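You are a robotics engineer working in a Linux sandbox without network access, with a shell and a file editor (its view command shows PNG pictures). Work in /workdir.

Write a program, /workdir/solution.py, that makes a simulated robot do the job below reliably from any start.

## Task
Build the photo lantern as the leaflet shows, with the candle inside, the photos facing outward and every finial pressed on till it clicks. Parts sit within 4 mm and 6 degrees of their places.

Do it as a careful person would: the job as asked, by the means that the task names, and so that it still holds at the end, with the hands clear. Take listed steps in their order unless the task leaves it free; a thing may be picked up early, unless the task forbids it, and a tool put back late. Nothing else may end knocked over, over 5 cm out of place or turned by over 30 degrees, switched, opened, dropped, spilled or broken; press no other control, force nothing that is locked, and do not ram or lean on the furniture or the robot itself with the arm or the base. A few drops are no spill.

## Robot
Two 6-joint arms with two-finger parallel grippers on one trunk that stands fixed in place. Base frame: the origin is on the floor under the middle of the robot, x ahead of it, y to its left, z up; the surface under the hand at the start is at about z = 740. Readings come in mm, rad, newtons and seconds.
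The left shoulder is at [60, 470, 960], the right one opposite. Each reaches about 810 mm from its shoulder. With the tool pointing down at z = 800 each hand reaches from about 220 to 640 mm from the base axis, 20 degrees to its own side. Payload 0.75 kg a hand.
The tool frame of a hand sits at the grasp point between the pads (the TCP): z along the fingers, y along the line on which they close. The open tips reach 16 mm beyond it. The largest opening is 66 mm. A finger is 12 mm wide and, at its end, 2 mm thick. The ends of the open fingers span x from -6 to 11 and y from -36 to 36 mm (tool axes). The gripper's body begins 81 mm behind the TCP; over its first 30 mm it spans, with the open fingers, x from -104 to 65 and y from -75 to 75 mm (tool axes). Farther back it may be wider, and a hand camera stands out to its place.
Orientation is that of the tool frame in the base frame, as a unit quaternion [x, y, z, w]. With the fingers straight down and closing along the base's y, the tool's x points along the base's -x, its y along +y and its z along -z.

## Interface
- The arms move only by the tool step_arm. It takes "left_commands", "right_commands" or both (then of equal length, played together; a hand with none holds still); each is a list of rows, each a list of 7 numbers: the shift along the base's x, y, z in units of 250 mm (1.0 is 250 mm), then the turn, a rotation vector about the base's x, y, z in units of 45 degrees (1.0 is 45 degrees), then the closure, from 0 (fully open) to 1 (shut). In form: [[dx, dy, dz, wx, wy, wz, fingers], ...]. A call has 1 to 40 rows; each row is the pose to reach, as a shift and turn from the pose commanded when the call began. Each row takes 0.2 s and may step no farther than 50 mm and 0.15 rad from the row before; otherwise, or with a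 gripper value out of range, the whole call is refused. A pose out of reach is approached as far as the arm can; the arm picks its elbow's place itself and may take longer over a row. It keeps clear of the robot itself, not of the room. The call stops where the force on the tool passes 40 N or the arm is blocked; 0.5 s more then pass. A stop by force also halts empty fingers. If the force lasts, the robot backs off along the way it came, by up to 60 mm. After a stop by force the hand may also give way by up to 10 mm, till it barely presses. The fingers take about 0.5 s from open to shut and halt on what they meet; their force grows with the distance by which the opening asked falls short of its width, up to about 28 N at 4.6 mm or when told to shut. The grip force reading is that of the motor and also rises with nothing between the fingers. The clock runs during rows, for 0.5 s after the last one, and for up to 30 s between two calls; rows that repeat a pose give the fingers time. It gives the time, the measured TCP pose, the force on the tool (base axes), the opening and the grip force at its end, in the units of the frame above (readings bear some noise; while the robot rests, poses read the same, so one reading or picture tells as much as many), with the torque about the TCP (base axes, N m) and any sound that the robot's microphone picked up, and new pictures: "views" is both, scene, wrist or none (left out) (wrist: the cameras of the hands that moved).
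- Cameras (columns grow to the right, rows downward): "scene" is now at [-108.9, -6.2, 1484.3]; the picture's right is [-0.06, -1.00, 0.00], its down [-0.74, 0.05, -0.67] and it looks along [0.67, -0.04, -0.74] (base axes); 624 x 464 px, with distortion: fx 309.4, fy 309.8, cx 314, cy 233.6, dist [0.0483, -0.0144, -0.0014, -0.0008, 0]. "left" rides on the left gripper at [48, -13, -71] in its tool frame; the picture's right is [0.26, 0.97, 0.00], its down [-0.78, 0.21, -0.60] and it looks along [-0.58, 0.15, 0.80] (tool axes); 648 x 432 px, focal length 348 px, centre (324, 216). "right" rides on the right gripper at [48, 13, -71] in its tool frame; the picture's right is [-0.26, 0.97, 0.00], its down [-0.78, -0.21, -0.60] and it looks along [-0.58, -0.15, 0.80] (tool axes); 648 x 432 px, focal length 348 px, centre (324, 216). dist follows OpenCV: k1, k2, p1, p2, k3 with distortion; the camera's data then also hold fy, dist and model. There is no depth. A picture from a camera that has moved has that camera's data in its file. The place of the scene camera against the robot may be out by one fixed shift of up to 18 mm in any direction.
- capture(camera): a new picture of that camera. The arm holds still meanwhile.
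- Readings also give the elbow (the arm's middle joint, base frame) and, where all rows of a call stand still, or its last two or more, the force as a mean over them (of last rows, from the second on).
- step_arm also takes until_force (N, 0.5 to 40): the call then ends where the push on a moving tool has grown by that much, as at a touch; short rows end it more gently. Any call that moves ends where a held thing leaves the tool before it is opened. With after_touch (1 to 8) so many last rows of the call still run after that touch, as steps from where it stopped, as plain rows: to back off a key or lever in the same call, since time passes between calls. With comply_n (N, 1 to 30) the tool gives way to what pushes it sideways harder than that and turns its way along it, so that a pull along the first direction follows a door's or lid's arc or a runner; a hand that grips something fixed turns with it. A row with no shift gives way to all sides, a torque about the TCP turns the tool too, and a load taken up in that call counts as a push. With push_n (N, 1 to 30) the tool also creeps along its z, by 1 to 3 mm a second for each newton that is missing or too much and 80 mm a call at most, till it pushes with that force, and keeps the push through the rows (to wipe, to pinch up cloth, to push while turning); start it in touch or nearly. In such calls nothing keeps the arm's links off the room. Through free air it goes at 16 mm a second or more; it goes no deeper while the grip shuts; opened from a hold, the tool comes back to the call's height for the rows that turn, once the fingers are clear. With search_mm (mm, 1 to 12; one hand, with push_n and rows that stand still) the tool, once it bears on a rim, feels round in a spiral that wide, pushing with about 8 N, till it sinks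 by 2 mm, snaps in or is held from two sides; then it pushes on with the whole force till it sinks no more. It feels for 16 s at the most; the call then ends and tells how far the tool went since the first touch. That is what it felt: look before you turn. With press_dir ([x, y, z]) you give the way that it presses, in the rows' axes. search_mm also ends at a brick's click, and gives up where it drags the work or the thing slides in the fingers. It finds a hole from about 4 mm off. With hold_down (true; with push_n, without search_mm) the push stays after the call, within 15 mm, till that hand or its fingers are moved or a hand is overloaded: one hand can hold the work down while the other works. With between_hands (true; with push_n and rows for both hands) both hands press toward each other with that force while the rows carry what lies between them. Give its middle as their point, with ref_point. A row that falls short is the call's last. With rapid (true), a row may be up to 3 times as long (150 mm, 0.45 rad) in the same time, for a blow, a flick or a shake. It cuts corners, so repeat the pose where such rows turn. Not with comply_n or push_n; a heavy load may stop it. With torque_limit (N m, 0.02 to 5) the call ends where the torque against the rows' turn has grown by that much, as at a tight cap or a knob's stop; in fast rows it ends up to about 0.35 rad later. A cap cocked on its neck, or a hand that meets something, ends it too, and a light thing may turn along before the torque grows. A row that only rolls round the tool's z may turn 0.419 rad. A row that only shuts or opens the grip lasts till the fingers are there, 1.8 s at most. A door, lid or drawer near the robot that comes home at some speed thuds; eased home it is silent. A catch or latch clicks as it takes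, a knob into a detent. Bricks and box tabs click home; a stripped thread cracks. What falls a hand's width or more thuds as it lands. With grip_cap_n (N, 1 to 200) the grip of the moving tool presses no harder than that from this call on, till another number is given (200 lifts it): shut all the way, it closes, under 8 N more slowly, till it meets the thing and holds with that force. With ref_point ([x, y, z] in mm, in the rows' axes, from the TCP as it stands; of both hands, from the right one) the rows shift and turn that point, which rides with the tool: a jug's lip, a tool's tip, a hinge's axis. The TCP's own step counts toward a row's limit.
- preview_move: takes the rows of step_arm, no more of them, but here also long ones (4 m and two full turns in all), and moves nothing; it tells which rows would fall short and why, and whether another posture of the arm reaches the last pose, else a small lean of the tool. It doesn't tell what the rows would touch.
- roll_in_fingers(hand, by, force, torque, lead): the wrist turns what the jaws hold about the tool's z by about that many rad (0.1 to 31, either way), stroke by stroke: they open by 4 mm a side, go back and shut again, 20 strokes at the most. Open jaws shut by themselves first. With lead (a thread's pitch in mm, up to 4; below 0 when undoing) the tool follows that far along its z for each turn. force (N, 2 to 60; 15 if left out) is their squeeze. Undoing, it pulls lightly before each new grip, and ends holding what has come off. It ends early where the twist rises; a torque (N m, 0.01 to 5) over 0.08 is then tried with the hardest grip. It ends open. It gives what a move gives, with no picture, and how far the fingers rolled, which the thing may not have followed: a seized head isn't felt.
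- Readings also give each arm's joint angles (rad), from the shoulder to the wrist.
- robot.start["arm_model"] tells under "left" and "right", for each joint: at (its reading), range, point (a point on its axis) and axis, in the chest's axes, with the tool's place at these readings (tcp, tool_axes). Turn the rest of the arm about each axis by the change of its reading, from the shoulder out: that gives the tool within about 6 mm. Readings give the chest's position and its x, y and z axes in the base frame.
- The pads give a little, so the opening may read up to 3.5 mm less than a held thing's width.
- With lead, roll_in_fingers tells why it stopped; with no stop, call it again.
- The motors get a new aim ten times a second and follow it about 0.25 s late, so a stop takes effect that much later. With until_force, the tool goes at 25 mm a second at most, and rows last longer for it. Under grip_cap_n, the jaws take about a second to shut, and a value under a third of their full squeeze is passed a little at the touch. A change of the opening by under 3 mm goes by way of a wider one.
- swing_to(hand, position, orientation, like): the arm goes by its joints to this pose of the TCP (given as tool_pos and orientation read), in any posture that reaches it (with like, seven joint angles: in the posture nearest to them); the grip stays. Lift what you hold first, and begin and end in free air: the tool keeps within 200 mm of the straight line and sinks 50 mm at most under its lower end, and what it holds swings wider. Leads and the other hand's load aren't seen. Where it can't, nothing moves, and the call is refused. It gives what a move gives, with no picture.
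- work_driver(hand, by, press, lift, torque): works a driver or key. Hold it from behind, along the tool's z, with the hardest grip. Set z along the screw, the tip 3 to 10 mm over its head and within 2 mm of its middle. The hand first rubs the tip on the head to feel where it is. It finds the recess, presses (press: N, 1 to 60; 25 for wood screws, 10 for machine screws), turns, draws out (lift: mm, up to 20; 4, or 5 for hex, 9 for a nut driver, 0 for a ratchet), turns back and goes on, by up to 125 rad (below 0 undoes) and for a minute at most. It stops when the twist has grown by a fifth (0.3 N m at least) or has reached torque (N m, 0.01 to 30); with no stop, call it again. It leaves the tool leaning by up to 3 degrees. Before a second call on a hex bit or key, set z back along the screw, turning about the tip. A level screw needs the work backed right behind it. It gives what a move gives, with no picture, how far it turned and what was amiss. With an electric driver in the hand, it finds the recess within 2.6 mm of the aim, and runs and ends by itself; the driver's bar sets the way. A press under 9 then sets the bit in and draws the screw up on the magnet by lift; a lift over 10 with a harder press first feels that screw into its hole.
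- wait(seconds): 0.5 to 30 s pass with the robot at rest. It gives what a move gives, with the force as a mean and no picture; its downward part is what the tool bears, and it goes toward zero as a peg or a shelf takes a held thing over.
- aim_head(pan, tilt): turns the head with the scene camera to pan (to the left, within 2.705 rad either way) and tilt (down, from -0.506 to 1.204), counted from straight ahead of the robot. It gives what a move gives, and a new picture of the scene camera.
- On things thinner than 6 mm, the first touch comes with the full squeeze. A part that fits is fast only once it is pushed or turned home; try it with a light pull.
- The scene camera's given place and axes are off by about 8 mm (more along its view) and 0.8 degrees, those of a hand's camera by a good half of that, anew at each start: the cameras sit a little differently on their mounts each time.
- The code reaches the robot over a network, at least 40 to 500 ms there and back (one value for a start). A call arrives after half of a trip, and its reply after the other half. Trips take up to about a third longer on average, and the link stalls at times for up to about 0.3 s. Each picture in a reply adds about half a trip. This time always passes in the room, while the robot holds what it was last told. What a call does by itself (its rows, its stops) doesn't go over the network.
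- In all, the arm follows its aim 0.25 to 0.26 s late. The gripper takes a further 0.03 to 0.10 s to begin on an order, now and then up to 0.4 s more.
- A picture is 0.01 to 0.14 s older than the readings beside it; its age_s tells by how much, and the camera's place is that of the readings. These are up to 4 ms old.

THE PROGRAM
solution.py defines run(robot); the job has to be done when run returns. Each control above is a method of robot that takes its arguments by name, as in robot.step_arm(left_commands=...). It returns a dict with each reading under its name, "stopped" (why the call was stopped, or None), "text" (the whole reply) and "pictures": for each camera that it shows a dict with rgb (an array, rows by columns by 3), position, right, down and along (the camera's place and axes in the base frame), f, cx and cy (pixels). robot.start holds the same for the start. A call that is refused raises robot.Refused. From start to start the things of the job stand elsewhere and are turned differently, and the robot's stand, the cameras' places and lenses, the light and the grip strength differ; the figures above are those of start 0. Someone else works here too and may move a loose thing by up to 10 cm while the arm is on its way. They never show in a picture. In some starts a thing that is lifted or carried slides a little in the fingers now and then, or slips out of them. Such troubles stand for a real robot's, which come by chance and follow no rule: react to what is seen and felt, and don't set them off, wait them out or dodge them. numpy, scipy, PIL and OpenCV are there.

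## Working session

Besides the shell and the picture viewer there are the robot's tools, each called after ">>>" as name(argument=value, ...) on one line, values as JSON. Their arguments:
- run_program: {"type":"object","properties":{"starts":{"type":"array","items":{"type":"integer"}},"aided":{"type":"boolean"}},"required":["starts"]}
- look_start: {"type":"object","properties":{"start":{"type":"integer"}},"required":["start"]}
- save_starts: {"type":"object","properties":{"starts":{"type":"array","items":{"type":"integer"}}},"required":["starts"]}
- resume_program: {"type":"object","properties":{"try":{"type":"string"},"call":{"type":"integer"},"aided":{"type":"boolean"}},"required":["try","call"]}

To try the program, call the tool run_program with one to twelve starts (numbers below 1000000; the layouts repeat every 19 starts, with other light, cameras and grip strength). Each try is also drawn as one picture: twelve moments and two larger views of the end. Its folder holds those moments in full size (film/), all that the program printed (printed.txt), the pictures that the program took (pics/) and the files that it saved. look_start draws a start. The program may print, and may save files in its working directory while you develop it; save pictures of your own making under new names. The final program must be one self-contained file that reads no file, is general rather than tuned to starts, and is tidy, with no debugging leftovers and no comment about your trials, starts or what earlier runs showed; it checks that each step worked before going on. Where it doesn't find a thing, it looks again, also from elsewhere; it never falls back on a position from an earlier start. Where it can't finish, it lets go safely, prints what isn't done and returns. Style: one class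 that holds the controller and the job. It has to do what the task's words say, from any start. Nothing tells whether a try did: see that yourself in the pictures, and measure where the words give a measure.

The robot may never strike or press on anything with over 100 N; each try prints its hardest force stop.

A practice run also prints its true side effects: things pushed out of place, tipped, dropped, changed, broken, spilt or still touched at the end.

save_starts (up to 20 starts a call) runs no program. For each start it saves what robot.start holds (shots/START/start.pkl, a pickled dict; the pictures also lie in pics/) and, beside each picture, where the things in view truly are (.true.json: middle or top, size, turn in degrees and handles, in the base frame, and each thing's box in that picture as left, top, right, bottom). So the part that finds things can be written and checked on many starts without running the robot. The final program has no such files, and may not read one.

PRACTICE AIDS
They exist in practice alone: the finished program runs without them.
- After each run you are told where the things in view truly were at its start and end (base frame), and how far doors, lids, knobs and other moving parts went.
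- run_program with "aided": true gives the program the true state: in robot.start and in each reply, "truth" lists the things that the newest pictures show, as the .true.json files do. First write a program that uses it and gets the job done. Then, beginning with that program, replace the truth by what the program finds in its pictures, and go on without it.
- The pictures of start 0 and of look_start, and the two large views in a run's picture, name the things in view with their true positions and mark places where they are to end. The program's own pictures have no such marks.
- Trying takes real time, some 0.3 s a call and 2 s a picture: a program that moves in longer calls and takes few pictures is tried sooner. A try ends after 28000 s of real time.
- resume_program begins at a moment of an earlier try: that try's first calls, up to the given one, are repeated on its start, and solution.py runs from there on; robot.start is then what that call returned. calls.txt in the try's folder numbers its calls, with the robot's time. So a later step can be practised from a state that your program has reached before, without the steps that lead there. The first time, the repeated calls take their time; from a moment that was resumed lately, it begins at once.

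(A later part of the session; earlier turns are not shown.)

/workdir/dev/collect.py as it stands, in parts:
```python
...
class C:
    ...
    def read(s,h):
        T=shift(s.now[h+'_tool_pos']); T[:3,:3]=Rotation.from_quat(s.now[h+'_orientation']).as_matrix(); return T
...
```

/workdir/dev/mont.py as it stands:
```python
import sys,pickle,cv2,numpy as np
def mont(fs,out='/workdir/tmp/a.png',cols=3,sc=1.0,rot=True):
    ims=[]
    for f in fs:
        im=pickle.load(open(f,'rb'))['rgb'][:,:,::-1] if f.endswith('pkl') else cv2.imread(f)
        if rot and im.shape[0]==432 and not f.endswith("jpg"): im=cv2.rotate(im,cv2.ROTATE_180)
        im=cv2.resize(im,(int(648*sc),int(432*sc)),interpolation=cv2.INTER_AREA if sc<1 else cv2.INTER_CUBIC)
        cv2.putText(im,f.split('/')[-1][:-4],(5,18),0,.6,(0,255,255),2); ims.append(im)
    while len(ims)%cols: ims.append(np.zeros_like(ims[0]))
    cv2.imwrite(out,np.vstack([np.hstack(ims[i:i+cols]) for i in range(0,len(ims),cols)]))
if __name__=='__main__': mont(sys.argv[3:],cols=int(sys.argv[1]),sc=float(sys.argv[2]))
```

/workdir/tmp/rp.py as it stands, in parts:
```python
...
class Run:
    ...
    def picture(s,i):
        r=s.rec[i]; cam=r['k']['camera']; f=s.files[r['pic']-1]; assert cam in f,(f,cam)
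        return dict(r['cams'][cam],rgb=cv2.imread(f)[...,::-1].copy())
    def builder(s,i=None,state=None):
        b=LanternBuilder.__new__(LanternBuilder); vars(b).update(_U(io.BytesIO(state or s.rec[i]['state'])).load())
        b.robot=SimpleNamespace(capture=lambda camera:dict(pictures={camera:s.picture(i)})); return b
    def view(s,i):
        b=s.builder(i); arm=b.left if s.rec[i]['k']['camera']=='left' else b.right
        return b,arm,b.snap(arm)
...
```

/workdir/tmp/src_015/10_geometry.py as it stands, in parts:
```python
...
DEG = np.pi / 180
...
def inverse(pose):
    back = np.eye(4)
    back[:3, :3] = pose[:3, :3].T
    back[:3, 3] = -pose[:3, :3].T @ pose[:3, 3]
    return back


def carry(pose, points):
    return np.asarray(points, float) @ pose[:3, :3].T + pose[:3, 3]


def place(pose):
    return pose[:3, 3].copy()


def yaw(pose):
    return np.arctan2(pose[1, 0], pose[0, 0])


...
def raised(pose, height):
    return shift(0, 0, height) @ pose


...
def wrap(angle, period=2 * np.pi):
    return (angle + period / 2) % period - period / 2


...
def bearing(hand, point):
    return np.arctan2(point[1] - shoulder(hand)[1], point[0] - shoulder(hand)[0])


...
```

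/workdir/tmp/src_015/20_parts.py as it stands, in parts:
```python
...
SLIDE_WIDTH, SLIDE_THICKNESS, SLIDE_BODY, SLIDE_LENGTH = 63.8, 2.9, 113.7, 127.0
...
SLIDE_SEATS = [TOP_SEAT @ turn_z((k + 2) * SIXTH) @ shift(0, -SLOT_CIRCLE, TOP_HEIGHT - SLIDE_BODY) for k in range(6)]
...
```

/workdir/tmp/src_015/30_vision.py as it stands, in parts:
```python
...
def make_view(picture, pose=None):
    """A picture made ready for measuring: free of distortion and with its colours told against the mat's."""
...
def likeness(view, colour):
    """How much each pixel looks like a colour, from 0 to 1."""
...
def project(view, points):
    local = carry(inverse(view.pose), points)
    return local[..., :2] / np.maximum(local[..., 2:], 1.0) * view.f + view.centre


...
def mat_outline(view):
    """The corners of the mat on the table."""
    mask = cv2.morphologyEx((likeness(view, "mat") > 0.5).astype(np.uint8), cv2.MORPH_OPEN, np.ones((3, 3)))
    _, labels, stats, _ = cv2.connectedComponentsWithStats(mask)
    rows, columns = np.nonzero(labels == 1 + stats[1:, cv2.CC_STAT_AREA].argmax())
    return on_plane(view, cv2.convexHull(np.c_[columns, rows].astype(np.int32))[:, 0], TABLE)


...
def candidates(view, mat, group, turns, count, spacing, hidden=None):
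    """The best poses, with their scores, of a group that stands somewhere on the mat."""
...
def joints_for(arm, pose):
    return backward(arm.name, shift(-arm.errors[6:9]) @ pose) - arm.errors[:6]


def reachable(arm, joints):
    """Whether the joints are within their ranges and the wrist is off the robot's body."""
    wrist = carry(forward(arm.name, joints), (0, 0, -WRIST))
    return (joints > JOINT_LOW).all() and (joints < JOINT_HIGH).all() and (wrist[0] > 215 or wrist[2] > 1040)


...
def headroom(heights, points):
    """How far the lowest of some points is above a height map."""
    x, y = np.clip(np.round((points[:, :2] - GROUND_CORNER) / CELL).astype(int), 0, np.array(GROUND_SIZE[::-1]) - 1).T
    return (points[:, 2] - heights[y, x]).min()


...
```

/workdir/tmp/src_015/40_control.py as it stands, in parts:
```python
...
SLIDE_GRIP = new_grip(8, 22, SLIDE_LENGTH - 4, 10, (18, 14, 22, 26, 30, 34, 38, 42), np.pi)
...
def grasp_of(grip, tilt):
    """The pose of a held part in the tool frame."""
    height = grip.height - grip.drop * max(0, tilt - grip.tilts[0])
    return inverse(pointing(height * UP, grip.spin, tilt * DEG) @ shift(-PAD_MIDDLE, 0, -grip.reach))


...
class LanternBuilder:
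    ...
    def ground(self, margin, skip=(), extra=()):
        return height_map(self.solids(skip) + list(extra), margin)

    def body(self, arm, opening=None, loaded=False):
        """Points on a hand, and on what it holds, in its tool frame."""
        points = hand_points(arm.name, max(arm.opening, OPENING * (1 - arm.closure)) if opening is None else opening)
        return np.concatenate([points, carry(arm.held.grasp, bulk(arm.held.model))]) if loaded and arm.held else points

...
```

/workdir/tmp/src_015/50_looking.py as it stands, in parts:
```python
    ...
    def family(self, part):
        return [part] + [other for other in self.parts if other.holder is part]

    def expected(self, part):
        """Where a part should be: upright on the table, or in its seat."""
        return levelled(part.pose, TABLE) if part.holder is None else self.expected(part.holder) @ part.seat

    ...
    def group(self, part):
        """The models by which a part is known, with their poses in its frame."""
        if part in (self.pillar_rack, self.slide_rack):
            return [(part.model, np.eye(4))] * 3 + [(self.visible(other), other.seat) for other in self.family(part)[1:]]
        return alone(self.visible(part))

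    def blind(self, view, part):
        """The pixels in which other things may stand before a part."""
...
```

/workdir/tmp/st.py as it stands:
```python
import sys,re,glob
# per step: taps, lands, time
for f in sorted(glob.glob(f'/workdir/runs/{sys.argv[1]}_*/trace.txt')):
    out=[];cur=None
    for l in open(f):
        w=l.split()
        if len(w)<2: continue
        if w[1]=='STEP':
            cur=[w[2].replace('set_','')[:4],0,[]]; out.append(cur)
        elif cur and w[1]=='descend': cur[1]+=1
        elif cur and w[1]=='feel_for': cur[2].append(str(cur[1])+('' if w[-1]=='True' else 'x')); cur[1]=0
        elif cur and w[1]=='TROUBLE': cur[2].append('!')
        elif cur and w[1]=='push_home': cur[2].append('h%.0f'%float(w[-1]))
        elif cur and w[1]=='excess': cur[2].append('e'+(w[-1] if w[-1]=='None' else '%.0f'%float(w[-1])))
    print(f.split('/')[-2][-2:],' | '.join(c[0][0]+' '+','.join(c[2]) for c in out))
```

```bash
cd /workdir/runs && for s in 22 24 28; do echo == $s; awk '/turn_lantern/{p=1} /take_hold slide|plan . slide|STEP/{p=0} p' 015_start$s/trace.txt | grep -E "fit|glide|set_fingers left 0" | head -28 | cut -c1-125; done | awk 'NR<48'; python3 ../dev/mont.py 3 0.8 015_start22/v10{2,3,7}.jpg 015_start24/v09{4,5}.jpg 015_start27/v104.jpg
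```

```text
== 22
[308/65]    fit wood share 0.96 n 125 [-1.1 -0.2 -0.8 -0.  -0.1  0.2] at [355.4   4.6 863.7]
[309/65] glide left [356.6   2.4 889.7] 14 -> [-1.1 -0.5 -0.7  0.1  0.2 -0.2] F [-0.9  1.8  2. ]
[311/65] set_fingers left 0 -> 37.4
[312/65] glide left [355.2   1.8 891.3] 16 [0. 0. 0.] -> [-1.  -0.9 -1.1 -0.1  0.  -1. ] F [  7.  -10.9   0.4]
[315/65] glide left [356.4   2.9 940.3] 14 -> [-0.8  0.8 -1.5  0.   0.2 -0. ] F [ 6.7 -8.7 -0.9]
[316/66]    fit wood share 0.94 n 133 [ 0.4 -0.6 -0.7 -0.  -0.1  5. ] at [356.7   5.  863.8]
[352/73]    fit wood share 0.97 n 129 [-2.1 -0.5 -1.2  0.  -0.2 -0. ] at [356.8   4.7 863.3]
[353/73] glide left [358.4   2.8 889.3] 14 -> [-0.6 -0.8  0.4 -0.3 -0.1  0. ] F [-1.   2.1  2.9]
[355/73] set_fingers left 0 -> 37.3
[356/73] glide left [357.    2.8 889.1] 16 [0. 0. 0.] -> [-1.2 -0.6 -1.3  0.   0.  -1. ] F [ 10.1 -17.    0.6]
[359/73] glide left [358.    3.9 937.1] 14 -> [-0.4  0.2 -2.8  0.1  0.2  0.1] F [-3.7  6.3 -5.2]
[360/74]    fit wood share 0.93 n 134 [ 0.7  0.8 -1.   0.1 -0.1  6. ] at [358.3   6.7 863.5]
[409/84]    fit wood share 0.98 n 129 [-2.3 -0.5 -1.3  0.  -0.2 -0. ] at [358.5   6.6 863.2]
[410/84] glide left [360.1   4.8 889.2] 14 -> [-0.7  0.5 -0.7 -0.2 -0.2  0.2] F [ 2.5 -2.8  4. ]
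[412/84] set_fingers left 0 -> 37.3
[414/84] glide left [357.2   3.5 889.8] 16 [0. 0. 0.] -> [-1.6 -1.7 -2.2  0.1  0.2 -1. ] F [ 3.7 -5.6 -2.1]
[417/84] glide left [358.5   5.8 937.1] 14 -> [ 0.7 -1.4 -0.  -0.2  0.1 -0.1] F [-1.4  2.6 -5.4]
[418/85]    fit wood share 0.93 n 134 [-0.1  0.1 -1.   0.1 -0.1  6.5] at [359.8   8.6 863.5]
[421/86]    fit wood share 0.97 n 99 [-0.2 -0.6 -1.1 -0.1 -0.1  0. ] at [359.8   8.2 863.4]
[422/86] glide left [361.5   6.4 889.4] 14 -> [-0.4  0.5 -0.4 -0.1 -0.2 -0.1] F [0.8 0.7 3.6]
[424/86] set_fingers left 0 -> 37.2
[425/86] glide left [361.2   5.7 887.8] 16 [0. 0. 0.] -> [-0.3  0.5  0.1  0.2 -0.  -0.8] F [ 1.4 -2.6  1.9]
[428/86] glide left [361.8   5.1 932.6] 14 -> [ 0.1  0.4  3.3 -0.1 -0.1  0.1] F [ 3.6 -5.4 -3.9]
[429/87]    fit wood share 0.88 n 104 [-0.4  0.5 -1.1  0.  -0.2  5. ] at [359.8   8.2 863.4]
[470/94]    fit wood share 0.96 n 104 [-1.8 -0.4 -1.2 -0.  -0.2  0. ] at [360.    8.3 863.3]
[471/94] glide left [361.6   6.4 889.3] 14 -> [ 0.   0.9 -2.2 -0.   0.1  0.1] F [ 2.1 -2.1  3.9]
[474/94] set_fingers left 0 -> 36.9
[475/94] glide left [358.4   5.8 888.1] 16 [0. 0. 0.] -> [-1.3 -0.1 -2.   0.3  0.1 -0.9] F [  7.  -10.2  -0.1]
== 24
[271/61]    fit wood share 0.98 n 125 [ 0.8 -0.5 -0.4  0.1  0.2 -0.1] at [420.9  78.8 864.1]
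[272/61] glide left [423.5  78.7 890.1] 14 -> [-0.5  0.8 -0.7  0.3  0.1 -0.5] F [ 0.6 -0.6  3.3]
[274/61] set_fingers left 0 -> 37.5
[275/61] glide left [421.5  76.3 891.1] 16 [0. 0. 0.] -> [-2.2  0.   0.2  0.1 -0.1 -1.3] F [-3.9  4.1  1.5]
[278/61] glide left [423.4  75.8 936. ] 14 -> [ 0.1  0.5  1.9  0.1 -0.3 -0.5] F [ 2.2 -3.5 -3.5]
[279/62]    fit wood share 0.92 n 129 [-0.8  0.2 -0.6  0.   0.1  7.1] at [422.3  78.8 863.9]
[282/63]    fit wood share 0.98 n 120 [ 0.2 -0.5 -0.3  0.   0.  -0. ] at [422.3  78.4 864.2]
[283/63] glide left [424.   76.5 890.2] 14 -> [-0.2  0.7 -2.2  0.2  0.1  0.1] F [ 1.6 -2.1  3.4]
[286/63] set_fingers left 0 -> 37.4
[287/63] glide left [423.2  77.5 889.3] 16 [0. 0. 0.] -> [-0.  -0.  -0.5  0.1 -0.1 -0.6] F [ 0.2 -0.9 -0.8]
[290/63] glide left [423.4  77.3 934.9] 14 -> [-0.1  0.6  0.2  0.1 -0.2 -0.2] F [ 0.3 -0.7 -5.4]
[291/64]    fit wood share 0.93 n 129 [ 0.   1.3 -0.2 -0.   0.   4.6] at [422.4  79.6 864.3]
[335/72]    fit wood share 0.98 n 119 [ 0.1  0.4 -0.6  0.   0.1 -0.1] at [422.6  79.4 863.9]
[336/72] glide left [425.2  79.7 889.9] 14 -> [ 0.6  0.4 -0.1  0.1 -0.2 -0.1] F [-0.7  2.2  2.8]
[338/72] set_fingers left 0 -> 37.4
[339/72] glide left [423.2  76.8 890.2] 16 [0. 0. 0.] -> [-2.3  1.  -0.8  0.3  0.3 -1. ] F [ 0.9 -0.5  2.5]
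[342/72] glide left [425.9  75.4 936. ] 14 -> [-0.4  0.4 -1.1  0.1  0.1 -0.2] F [ 7.5 -7.5 -2.6]
```

View /workdir/tmp/a.png

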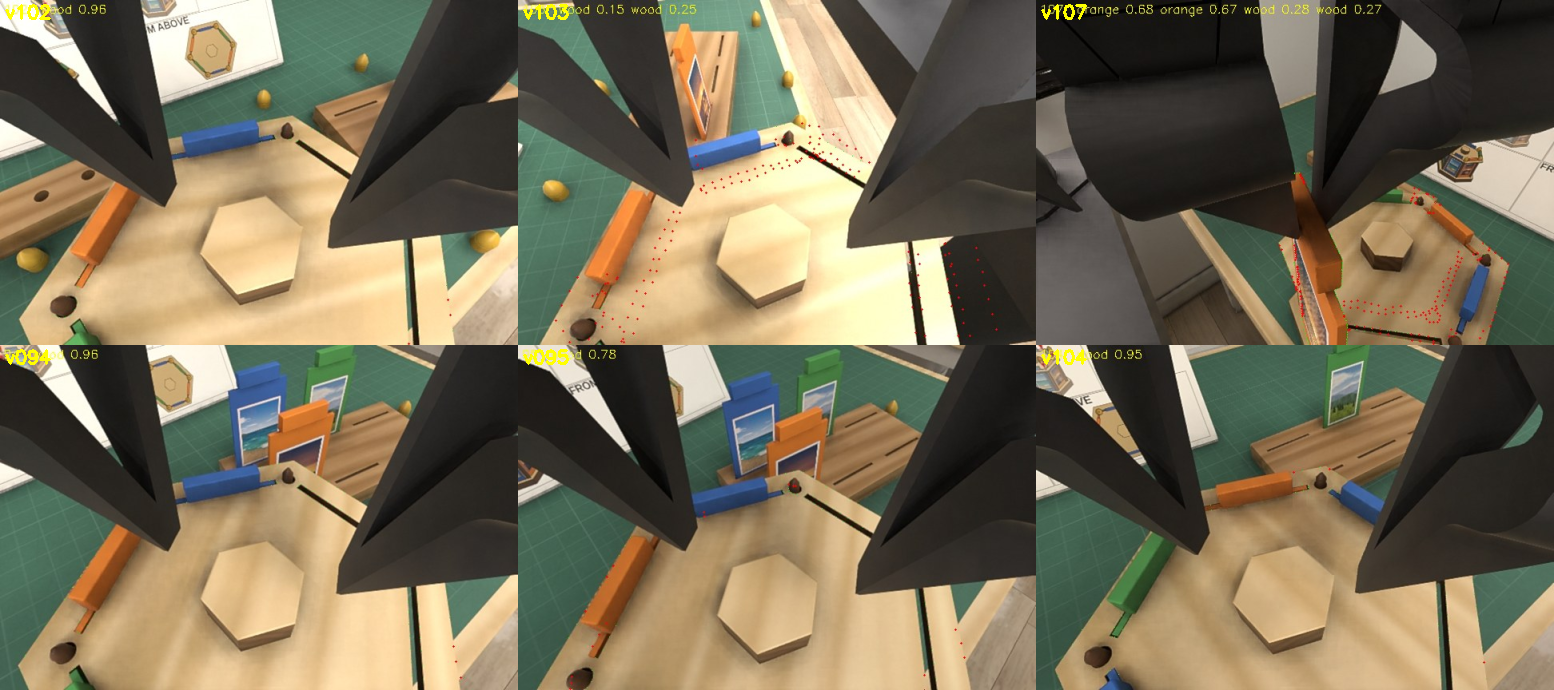

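```bash
cd /workdir && cat tmp/mock.py; cat mk.sh; ls src; cat > tmp/t4.py <<'E'
exec(open('/workdir/tmp/rp.py').read())
ims=[]
for n,i,pl in (('015_start21',608,'top'),('015_start19',344,'base')):
    R=Run(n); b,arm,v=R.view(i); h=b.blind(v,getattr(b,pl))
    im=v.rgb[...,::-1].copy(); im[h>0]=im[h>0]*0.5+np.array([120,0,120])*0.5
    P=getattr(b,pl)
    for u in project(v,carry(P.pose,P.model.rims[:,0])): cv2.circle(im,tuple(np.round(u).astype(int).tolist()),1,(0,255,0),-1)
    ims.append(im[::-1,::-1].astype(np.uint8))
cv2.imwrite('tmp/a.png',np.hstack(ims))
E
python3 tmp/t4.py
```

```text
import sys,pickle,os,copy
os.chdir('/tmp'); src=open('/workdir/solution.py').read(); exec(compile(src,'/workdir/solution.py','exec'))
class Mock:
    class Refused(Exception): pass
    def __init__(s,n):
        s.start=pickle.load(open(f'/workdir/shots/{n}/start.pkl','rb')); s.o=dict(s.start); s.b=None; s.rows=0
        s.cmd={}
    def aim_head(s,**k): return dict(s.o)
    def capture(s,camera): return dict(s.start)
    def step_arm(s,**k):
        for arm in s.b.arms:
            rows=k.get(arm.name+'_commands')
            if not rows: continue
            rows=np.array(rows); st=np.diff(np.r_[np.zeros((1,6)),rows[:,:6]*np.repeat([250,45*DEG],3)],axis=0); s.rows+=len(rows)+2.5
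            T0=forward(arm.name,arm.aim); P=[T0]+[nudged(T0,r[:6]*np.repeat([250,45*DEG],3)) for r in rows]
            g=np.array([gap(a,b) for a,b in zip(P,P[1:])])
            if np.linalg.norm(g[:,:3],axis=1).max()>50 or np.linalg.norm(g[:,3:],axis=1).max()>.15: print('ROW TOO LONG',_g(g[np.linalg.norm(g[:,:3],axis=1).argmax()]),[f.name for f in traceback.extract_stack()[-12:] if f.name!='g'])
            for T in P:
                a=backward(arm.name,T); w,f=sag(arm.joints); e=a-w-arm.joints; q=arm.joints+np.sign(e)*np.maximum(np.abs(e)-f,0)
                for _ in range(2): w,f=sag(q); e=a-w-arm.joints; q=arm.joints+np.sign(e)*np.maximum(np.abs(e)-f,0)
                arm.joints=q
            if q[2]<.4 or q[4]<.15: print('LIMIT',q,[f.name for f in traceback.extract_stack()[-12:] if f.name!='g'])
            T=shift(-arm.skew)@forward(arm.name,q); s.o[arm.name+'_tool_pos']=place(T); s.o[arm.name+'_orientation']=Rotation.from_matrix(T[:3,:3]).as_quat()
            s.o[arm.name+'_opening']=max(66*(1-rows[-1,6]),s.w if rows[-1,6]==1 else 0)
        s.o['text']='click'; s.o['clock']=s.rows*.2
        return dict(s.o)
L=LanternBuilder
def snap(self,arm): return SimpleNamespace(hand=arm.name)
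def find(self,view,part,span): self.settle(part,self.expected(part),view.hand); return True
def sight(self,arm,plate): self.sightings.append(SimpleNamespace(hand=arm.name,joints=arm.joints)); plate.seen_by=arm.name
_th=L.take_hold
def take_hold(self,part,plan): M.w=plan.grip.width; return _th(self,part,plan)
def search(self,part):
    if part.pose is None: print('SEARCH',part.name); self.settle(part,shift(place((self.pillar_rack if part is self.candle else self.slide_rack).pose)+(105,0 if part is self.candle else 60*int(part.name[-1])-330,0)))
_sv=L.survey
def survey(self):
    if self.mat is None:
        _sv(self); import json
        T=json.load(open(f'/workdir/shots/{n}/pics/000_scene.true.json'))['things']
        if self.slide_rack.pose is None: self.settle(self.slide_rack,shift(*np.mean([t['centre'] for t in T if 'slide' in t['name']],0)[:2],740)@turn_z(-np.pi/2))
        o=(np.array([t['centre'] for t in T if 'base' in t['name']][0])-place(self.base.pose))*(1,1,0); self.mat+=o
        for p in self.parts:
            if p.pose is not None and not p.holder: self.settle(p,shift(o)@p.pose)
        _log('mat near edge',self.mat[:,0].min(),[round(inside(self.mat,(400,50)))])
L.snap,L.find,L.sight,L.take_hold,L.search,L.survey=snap,find,sight,take_hold,search,survey; L.see_held=lambda *a:True; L.watch=lambda *a:None; L.excess=lambda *a:0
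for n in map(int,sys.argv[1:]):
    M=Mock(n); _D.f=open(f'/workdir/tmp/mock{n}.txt','w'); _D.calls=0; t0=time.time(); b=M.b=_D.b=L(_R(M))
    try: b.build(); print(n,'ok',end=' ')
    except Exception: print(n,traceback.format_exc(limit=-2))
    print('calls',_D.calls,'sim %.0f s'%(M.rows*.2),'cpu %.0f'%(time.time()-t0),place(b.base.pose),[round(apart(shoulder(h),place(b.base.pose))) for h in SIDE],flush=True)
    if os.environ.get('WHY'):
        arm=b.right; seat=min(SLIDE_SEATS,key=lambda s:abs(wrap(yaw(b.base.pose@s)-np.pi-bearing('right',place(b.base.pose))-.12)))
        for part in [p for p in b.slides if p.holder is b.slide_rack]:
            print(part.name,part.model.colour,place(part.pose))
            for tilt in sorted(SLIDE_GRIP.tilts):
                g=grasp_of(SLIDE_GRIP,tilt); out=[]
                for pose,m,l in ((b.expected(part),3,25),(b.expected(b.base)@seat,1,SLIDE_BODY+12))[:2 if part is b.slides[1] else 1]:
                    T=pose@inverse(g); q=joints_for(arm,T); out+=[q,reachable(arm,q),'q3up %.2f'%joints_for(arm,raised(T,l))[2],'room %.1f'%headroom(b.ground(m,[part]),carry(T,b.body(arm,22)))]
                print('  ',tilt,*out)
    if os.environ.get('WHYF'):
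        for p in b.finials: print(p.name,place(p.pose),p.holder is not None)
        for arm in b.arms:
          for k,seat in enumerate(FINIAL_SEATS):
            pose=b.expected(b.base)@seat; ef=b.judge(arm,30,b.finials,(),(1,8),35)
            print(arm.name,k,'D %.0f'%apart(shoulder(arm.name),place(pose)),'dir %.0f'%(wrap(yaw(b.base.pose)+k*SIXTH-bearing(arm.name,place(pose)))/DEG),any(p.seat is seat for p in b.finials),np.array([b.easiest(ef,b.finials[0],pose,grasp_of(FINIAL_GRIP,t))[0] for t in sorted(FINIAL_GRIP.tilts)]))
#!/bin/bash
cd /workdir; cat src/*.py > solution.py; for f in "$@"; do cat dev/$f.py >> solution.py; done; python3 -m py_compile solution.py && wc -l solution.py
10_geometry.py
20_parts.py
30_vision.py
40_control.py
50_looking.py
60_job.py
90_main.py
```

View /workdir/tmp/a.png

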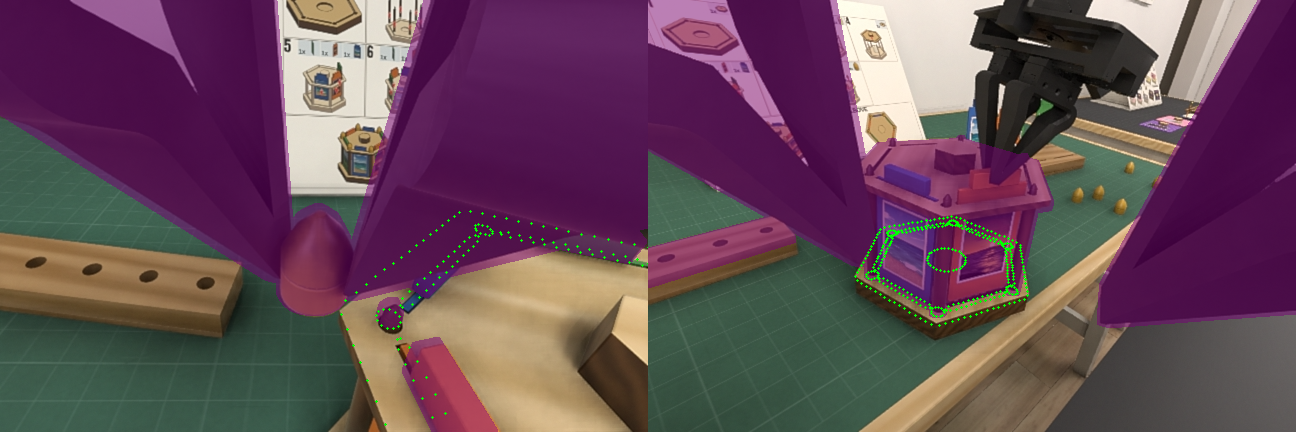

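```bash
cd /workdir && python3 tmp/st.py 015 | cut -c1-330; cat > tmp/t5.py <<'E'
exec(open('/workdir/tmp/rp.py').read())
R=Run('015_start24'); b=R.builder(state=R.d['end'])
print(place(b.base.pose),place(b.slide_rack.pose),yaw(b.slide_rack.pose)/DEG,place(b.pillar_rack.pose),yaw(b.pillar_rack.pose)/DEG,place(b.leaflet.pose))
arm=b.right; seat=min(SLIDE_SEATS,key=lambda s:abs(wrap(yaw(b.base.pose@s)-np.pi-bearing('right',place(b.base.pose))-.12)))
part=b.slides[3]
for tilt in sorted(SLIDE_GRIP.tilts):
    g=grasp_of(SLIDE_GRIP,tilt); out=[]
    for pose,m,l in ((b.expected(part),3,25),(b.expected(b.base)@seat,1,SLIDE_BODY+12)):
        T=pose@inverse(g); q=joints_for(arm,T); out+=[q,reachable(arm,q),'q3up %.2f'%joints_for(arm,raised(T,l))[2],'room %.1f'%headroom(b.ground(m,[part]),carry(T,b.body(arm,22)))]
    print('  ',tilt,*out)
R=Run('015_start31')
for i in R.caps[:3]:
    b=R.builder(i); v=make_view(R.picture(i)); mat=mat_outline(v)
    print([(place(p),round(s,3)) for p,s in candidates(v,mat,b.group(b.slide_rack),np.arange(-135,-44,6)*DEG,2,60)])
cv2.imwrite('tmp/a.png',cv2.resize(np.hstack([v.rgb[150:330,150:560,::-1],np.dstack([likeness(v,'card'),likeness(v,'mat'),likeness(v,'rack')])[150:330,150:560]*255]),None,fx=1.8,fy=1.8))
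E
python3 tmp/t5.py
```

```text
19 g  | b  | p 2,h-0,e-1 | p 2,h-1,e-0 | p 1,h0,e-1 | p 1,h0,e-0 | p 1,h-1,e0 | p 1,h-0,e-0 | c 1,h0,e-1 | t 1,h-1,e-1 | s 1,2,h2,e1 | s 1,!,1,!
20 g  | b h-1,h-2 | p 1,h2,e-1 | p 1,h4,e1 | p 1,h-0,e-1 | p 1,h-1,e-0 | p 1,h-0,e0 | p 1,h-0,e-0 | c !
21 g  | b h-1,h1 | p 1,h1,e0 | p 1,h-0,e-0 | p 3,h-1,e-1 | p 1,h-1,e-0 | p 2,h-1,e1 | p 1,h-1,e-0 | c 1,h-0,e-1 | t 1,h-1,e-1 | s 1,1,h1,e1 | s 1,1,h1,e2 | s 1,1,h1,e2 | s 1,4,h2,e1 | s 1,1,h1,e2 | s 2,2,h1,e2 | f !,!
22 g  | b h-1 | p 1,h1,e-1 | p 10x,1,h-0,e-1 | p 1,h2,e1 | p 1,h4,e-1 | p 1,h1,e0 | p 2,h7,eNone | c 1,h-1,e-1 | t 1,h-1,e-1 | s 1,1,h0,e2 | s 1,1,1,h1,e2 | s 1,3,h1,e2 | s 1,1,h0,e1 | s !,!,1,1,h1,e2 | s !,1,1,h1,e2 | f !,!
23 g  | b h-2 | p 1,h1,e-0 | p 1,h2,e-0 | p 1,h1,e0 | p 1,h0,e0 | p 1,h-1,e0 | p 1,h-0,e0 | c 1,h-1,e-1 | t 1,h-1,e-0 | s 2,1,h0,e2 | s 1,!,!
24 g  | b h-1 | p 1,h-1,e0 | p 1,h-2,e-1 | p 1,h2,e0 | p 1,h-1,e-0 | p 1,h0,e-0 | p 1,h-0,e-0 | c 1,h0,e-1 | t 1,h-1,e-1 | s 1,3,h0,e1 | s 2,1,h2,eNone | s 1,3,h1,e1 | s !,!
25 g  | b h-0,h2 | p 1,h1,e-0 | p 1,h0,e-0 | p 1,h-0,e-2 | p 1,h0,e1 | p 2,h1,e1 | p 1,h0,e-0 | c 1,h-1,e-1 | t 2,h10,eNone | s !,!
26 g  | b h-0 | p 1,h1,e-1 | p 1,h-1,e0 | p 2,h4,e-0 | p 2,h0,e-1 | p 1,h-0,e0 | p 1,h-1,e0 | c 1,h0,e-1 | t 1,h-1,e-1 | s 4,2,h1,e2 | s 1,2,h2,e1 | s 1,!,1,!,1,3,h0,e1 | s 1,!,1,!,1,1,h-0,e1 | s 1,2,h0,e1 | s !,!
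27 g  | b h-1,h-2 | p 2,h1,e-1 | p 1,h-1,e-0 | p 1,h1,e-2 | p 1,h-0,e0 | p 1,h0,e0 | p 1,h0,e0 | c 1,h0,e-1 | t 1,h-1,e-1 | s 1,1,h1,e2 | s 1,3,h1,e1 | s 1,1,h0,e2 | s 1,2,h4,e1 | s 1,3,h1,e2 | s !,!
28 g  | b h1,h-1 | p 3,h7,e-1 | p 1,h6,e-2 | p 2,h1,e-1 | p 2,h1,e0 | p 1,h-1,e-0 | p 1,h2,e1 | c !,1,h-0,e-1 | t 1,h-1,e-1 | s 1,3,h1,e1 | s 1,1,h1,e1 | s 1,2,h1,e4 | s 2,1,h1,e2 | s !,1,3,h1,e1 | s !,!
31 g !,! | b  | p 1,h1,e-1 | p 1,h1,e-1 | p 2,h2,e-1 | p 1,h-0,e-1 | p 1,h-1,e-1 | p 1,h-1,e-0 | c h0,1,h-0,e-1 | t 2,h-1,e-1 | s 1,1,h1,e2 | s 1,1,h1,e1 | s 2,3,h0,e2 | s 1,1,h1,e2 | s 1,3x,3,h2,e1 | s 2,!,!
33 g  | b !,!
[428.81  79.98 739.66] [631.94 451.   740.  ] -89.0 [592.08 442.04 740.36] -87.91328109584576 [773.27  68.9  740.  ]
   14 [ 1.    1.27  0.2   0.14  1.51 -0.57] False q3up 0.20 room 51.5 [ 1.07  1.17  0.2   0.03  1.58 -0.09] False q3up 0.20 room 2.1
   18 [ 0.99  1.27  0.2   0.18  1.45 -0.59] False q3up 0.20 room 45.5 [ 1.07  1.04  0.46  0.04  1.37 -0.09] False q3up 0.20 room 1.9
   22 [ 0.98  1.28  0.2   0.22  1.39 -0.6 ] False q3up 0.20 room 39.3 [ 1.06  0.92  0.71  0.05  1.18 -0.1 ] True q3up 0.20 room 1.6
   26 [ 0.98  1.28  0.2   0.27  1.33 -0.62] False q3up 0.20 room 32.9 [ 1.06  0.85  0.87  0.06  1.02 -0.12] True q3up 0.20 room 1.5
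   30 [ 0.97  1.29  0.2   0.31  1.28 -0.64] False q3up 0.20 room 26.3 [ 1.06  0.79  1.    0.08  0.88 -0.13] True q3up 0.59 room 1.3
   34 [ 0.96  1.29  0.2   0.36  1.22 -0.67] False q3up 0.20 room 19.6 [ 1.06  0.75  1.11  0.1   0.75 -0.16] True q3up 0.79 room 1.2
   38 [ 0.96  1.3   0.2   0.42  1.16 -0.7 ] False q3up 0.20 room 12.8 [ 1.05  0.71  1.2   0.13  0.62 -0.19] True q3up 0.93 room 1.2
   42 [ 0.95  1.31  0.2   0.47  1.1  -0.73] False q3up 0.20 room 5.8 [ 1.05  0.68  1.28  0.18  0.49 -0.24] True q3up 1.05 room 1.2
[(array([ 420.42, -301.  ,  740.  ]), np.float64(0.161)), (array([623.42, 274.  , 740.  ]), np.float64(0.14))]
[(array([ 420.42, -301.  ,  740.  ]), np.float64(0.165)), (array([623.42, 272.  , 740.  ]), np.float64(0.146))]
[(array([ 420.42, -301.  ,  740.  ]), np.float64(0.161)), (array([623.42, 274.  , 740.  ]), np.float64(0.142))][ WARN:0@5.557] global loadsave.cpp:1063 imwrite_ Unsupported depth image for selected encoder is fallbacked to CV_8U.
```

View /workdir/tmp/a.png

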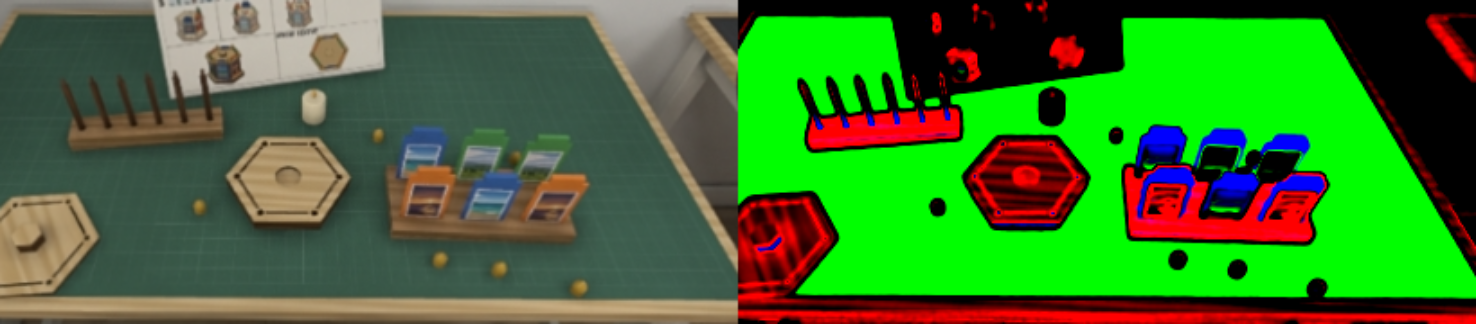

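```bash
cd /workdir && cat > tmp/t5.py <<'E'
exec(open('/workdir/tmp/rp.py').read())
R=Run('015_start24'); b=R.builder(473)
print(place(b.base.pose),place(b.slide_rack.pose),yaw(b.slide_rack.pose)/DEG,place(b.pillar_rack.pose),yaw(b.pillar_rack.pose)/DEG,place(b.leaflet.pose))
arm=b.right
for part in b.family(b.slide_rack)[1:]:
  print(part.name,part.model.colour,place(part.pose))
  for tilt in (22,26,30,34,42):
    g=grasp_of(SLIDE_GRIP,tilt); out=[]
    for pose,m,l in ((b.expected(part),3,25),):
        T=pose@inverse(g); q=joints_for(arm,T); out+=[q,reachable(arm,q),'q3up %.2f'%joints_for(arm,raised(T,l))[2],'room %.1f'%headroom(b.ground(m,[part]),carry(T,b.body(arm,22)))]
    print('  ',tilt,*out)
E
python3 tmp/t5.py; ls shots | tr '\n' ' '; ./mk.sh trace; (python3 tmp/mock.py 0 1 2 3 4 5 6 7 8 9 & python3 tmp/mock.py 10 11 12 13 14 15 16 17 18; wait) 2>&1 | grep -E "calls" | sort -n | cut -c1-120
```

```text
[428.32  80.04 740.4 ] [ 552.21 -134.34  739.83] -96.60949594572627 [592.08 442.04 740.36] -87.91328109584576 [773.27  68.9  740.  ]
slide 1 orange [524.83 -40.57 745.86]
   22 [ 0.65  0.94  0.72  0.29  1.27 -0.85] True q3up 0.65 room 80.7
   26 [ 0.63  0.88  0.83  0.36  1.17 -0.91] True q3up 0.78 room 78.2
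   30 [ 0.61  0.84  0.93  0.45  1.09 -0.99] True q3up 0.89 room 68.1
   34 [ 0.6   0.82  1.01  0.54  1.01 -1.07] True q3up 0.98 room 56.3
   42 [ 0.56  0.78  1.15  0.76  0.9  -1.28] True q3up 1.12 room 46.4
slide 4 blue [600.32 -49.32 745.85]
   22 [ 0.56  1.21  0.2   0.3   1.53 -0.86] False q3up 0.20 room 39.5
   26 [ 0.55  1.21  0.2   0.36  1.49 -0.88] False q3up 0.20 room 33.1
   30 [ 0.53  1.22  0.2   0.42  1.44 -0.91] False q3up 0.20 room 26.5
   34 [ 0.51  1.23  0.2   0.48  1.4  -0.94] False q3up 0.20 room 19.8
   42 [ 0.48  1.11  0.5   0.65  1.19 -1.11] False q3up 0.41 room 6.0
slide 5 green [ 589.96 -138.72  745.83]
   22 [ 0.44  0.96  0.67  0.34  1.36 -1.05] True q3up 0.59 room 96.2
   26 [ 0.42  0.92  0.77  0.41  1.28 -1.11] True q3up 0.71 room 96.1
   30 [ 0.4   0.88  0.85  0.49  1.21 -1.17] True q3up 0.81 room 95.9
   34 [ 0.39  0.86  0.93  0.58  1.16 -1.25] True q3up 0.89 room 95.8
   42 [ 0.35  0.83  1.04  0.77  1.08 -1.42] True q3up 1.01 room 95.8
0 1 10 11 12 13 14 15 16 17 18 2 3 4 5 6 7 8 9 1740 solution.py
0 ok calls 531 sim 1336 s cpu 16 [364.  12. 740.] [550, 570]
calls 231 sim 620 s cpu 10 [340.  44. 740.] [510, 585]
calls 495 sim 1233 s cpu 15 [364.  12. 740.] [550, 570]
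1 ok calls 526 sim 1320 s cpu 16 [355.9  20.1 740. ] [539, 573]
3 ok calls 496 sim 1224 s cpu 16 [364.  12. 740.] [550, 570]
4 ok calls 482 sim 1193 s cpu 15 [340.  20. 740.] [530, 564]
5 ok calls 500 sim 1232 s cpu 14 [412.3  84.2 740. ] [522, 657]
6 ok calls 513 sim 1270 s cpu 16 [364.  12. 740.] [550, 570]
7 ok calls 526 sim 1318 s cpu 16 [356.3   4.2 740. ] [552, 559]
8 ok calls 523 sim 1327 s cpu 16 [364.  12. 740.] [550, 570]
9 ok calls 547 sim 1358 s cpu 17 [372.  12. 740.] [554, 574]
10 ok calls 508 sim 1274 s cpu 16 [364.3   4.2 740. ] [556, 563]
11 ok calls 535 sim 1336 s cpu 15 [364.1  11.9 740. ] [550, 570]
12 ok calls 515 sim 1292 s cpu 15 [356.  12. 740.] [545, 566]
13 ok calls 509 sim 1250 s cpu 15 [364.3  44.2 740. ] [523, 597]
14 ok calls 502 sim 1227 s cpu 14 [340.1 107.9 740. ] [458, 642]
16 ok calls 547 sim 1345 s cpu 16 [364.1  75.8 740. ] [498, 625]
17 ok calls 528 sim 1296 s cpu 16 [340.  28. 740.] [523, 571]
18 ok calls 499 sim 1236 s cpu 15 [340.  60. 740.] [496, 599]
```

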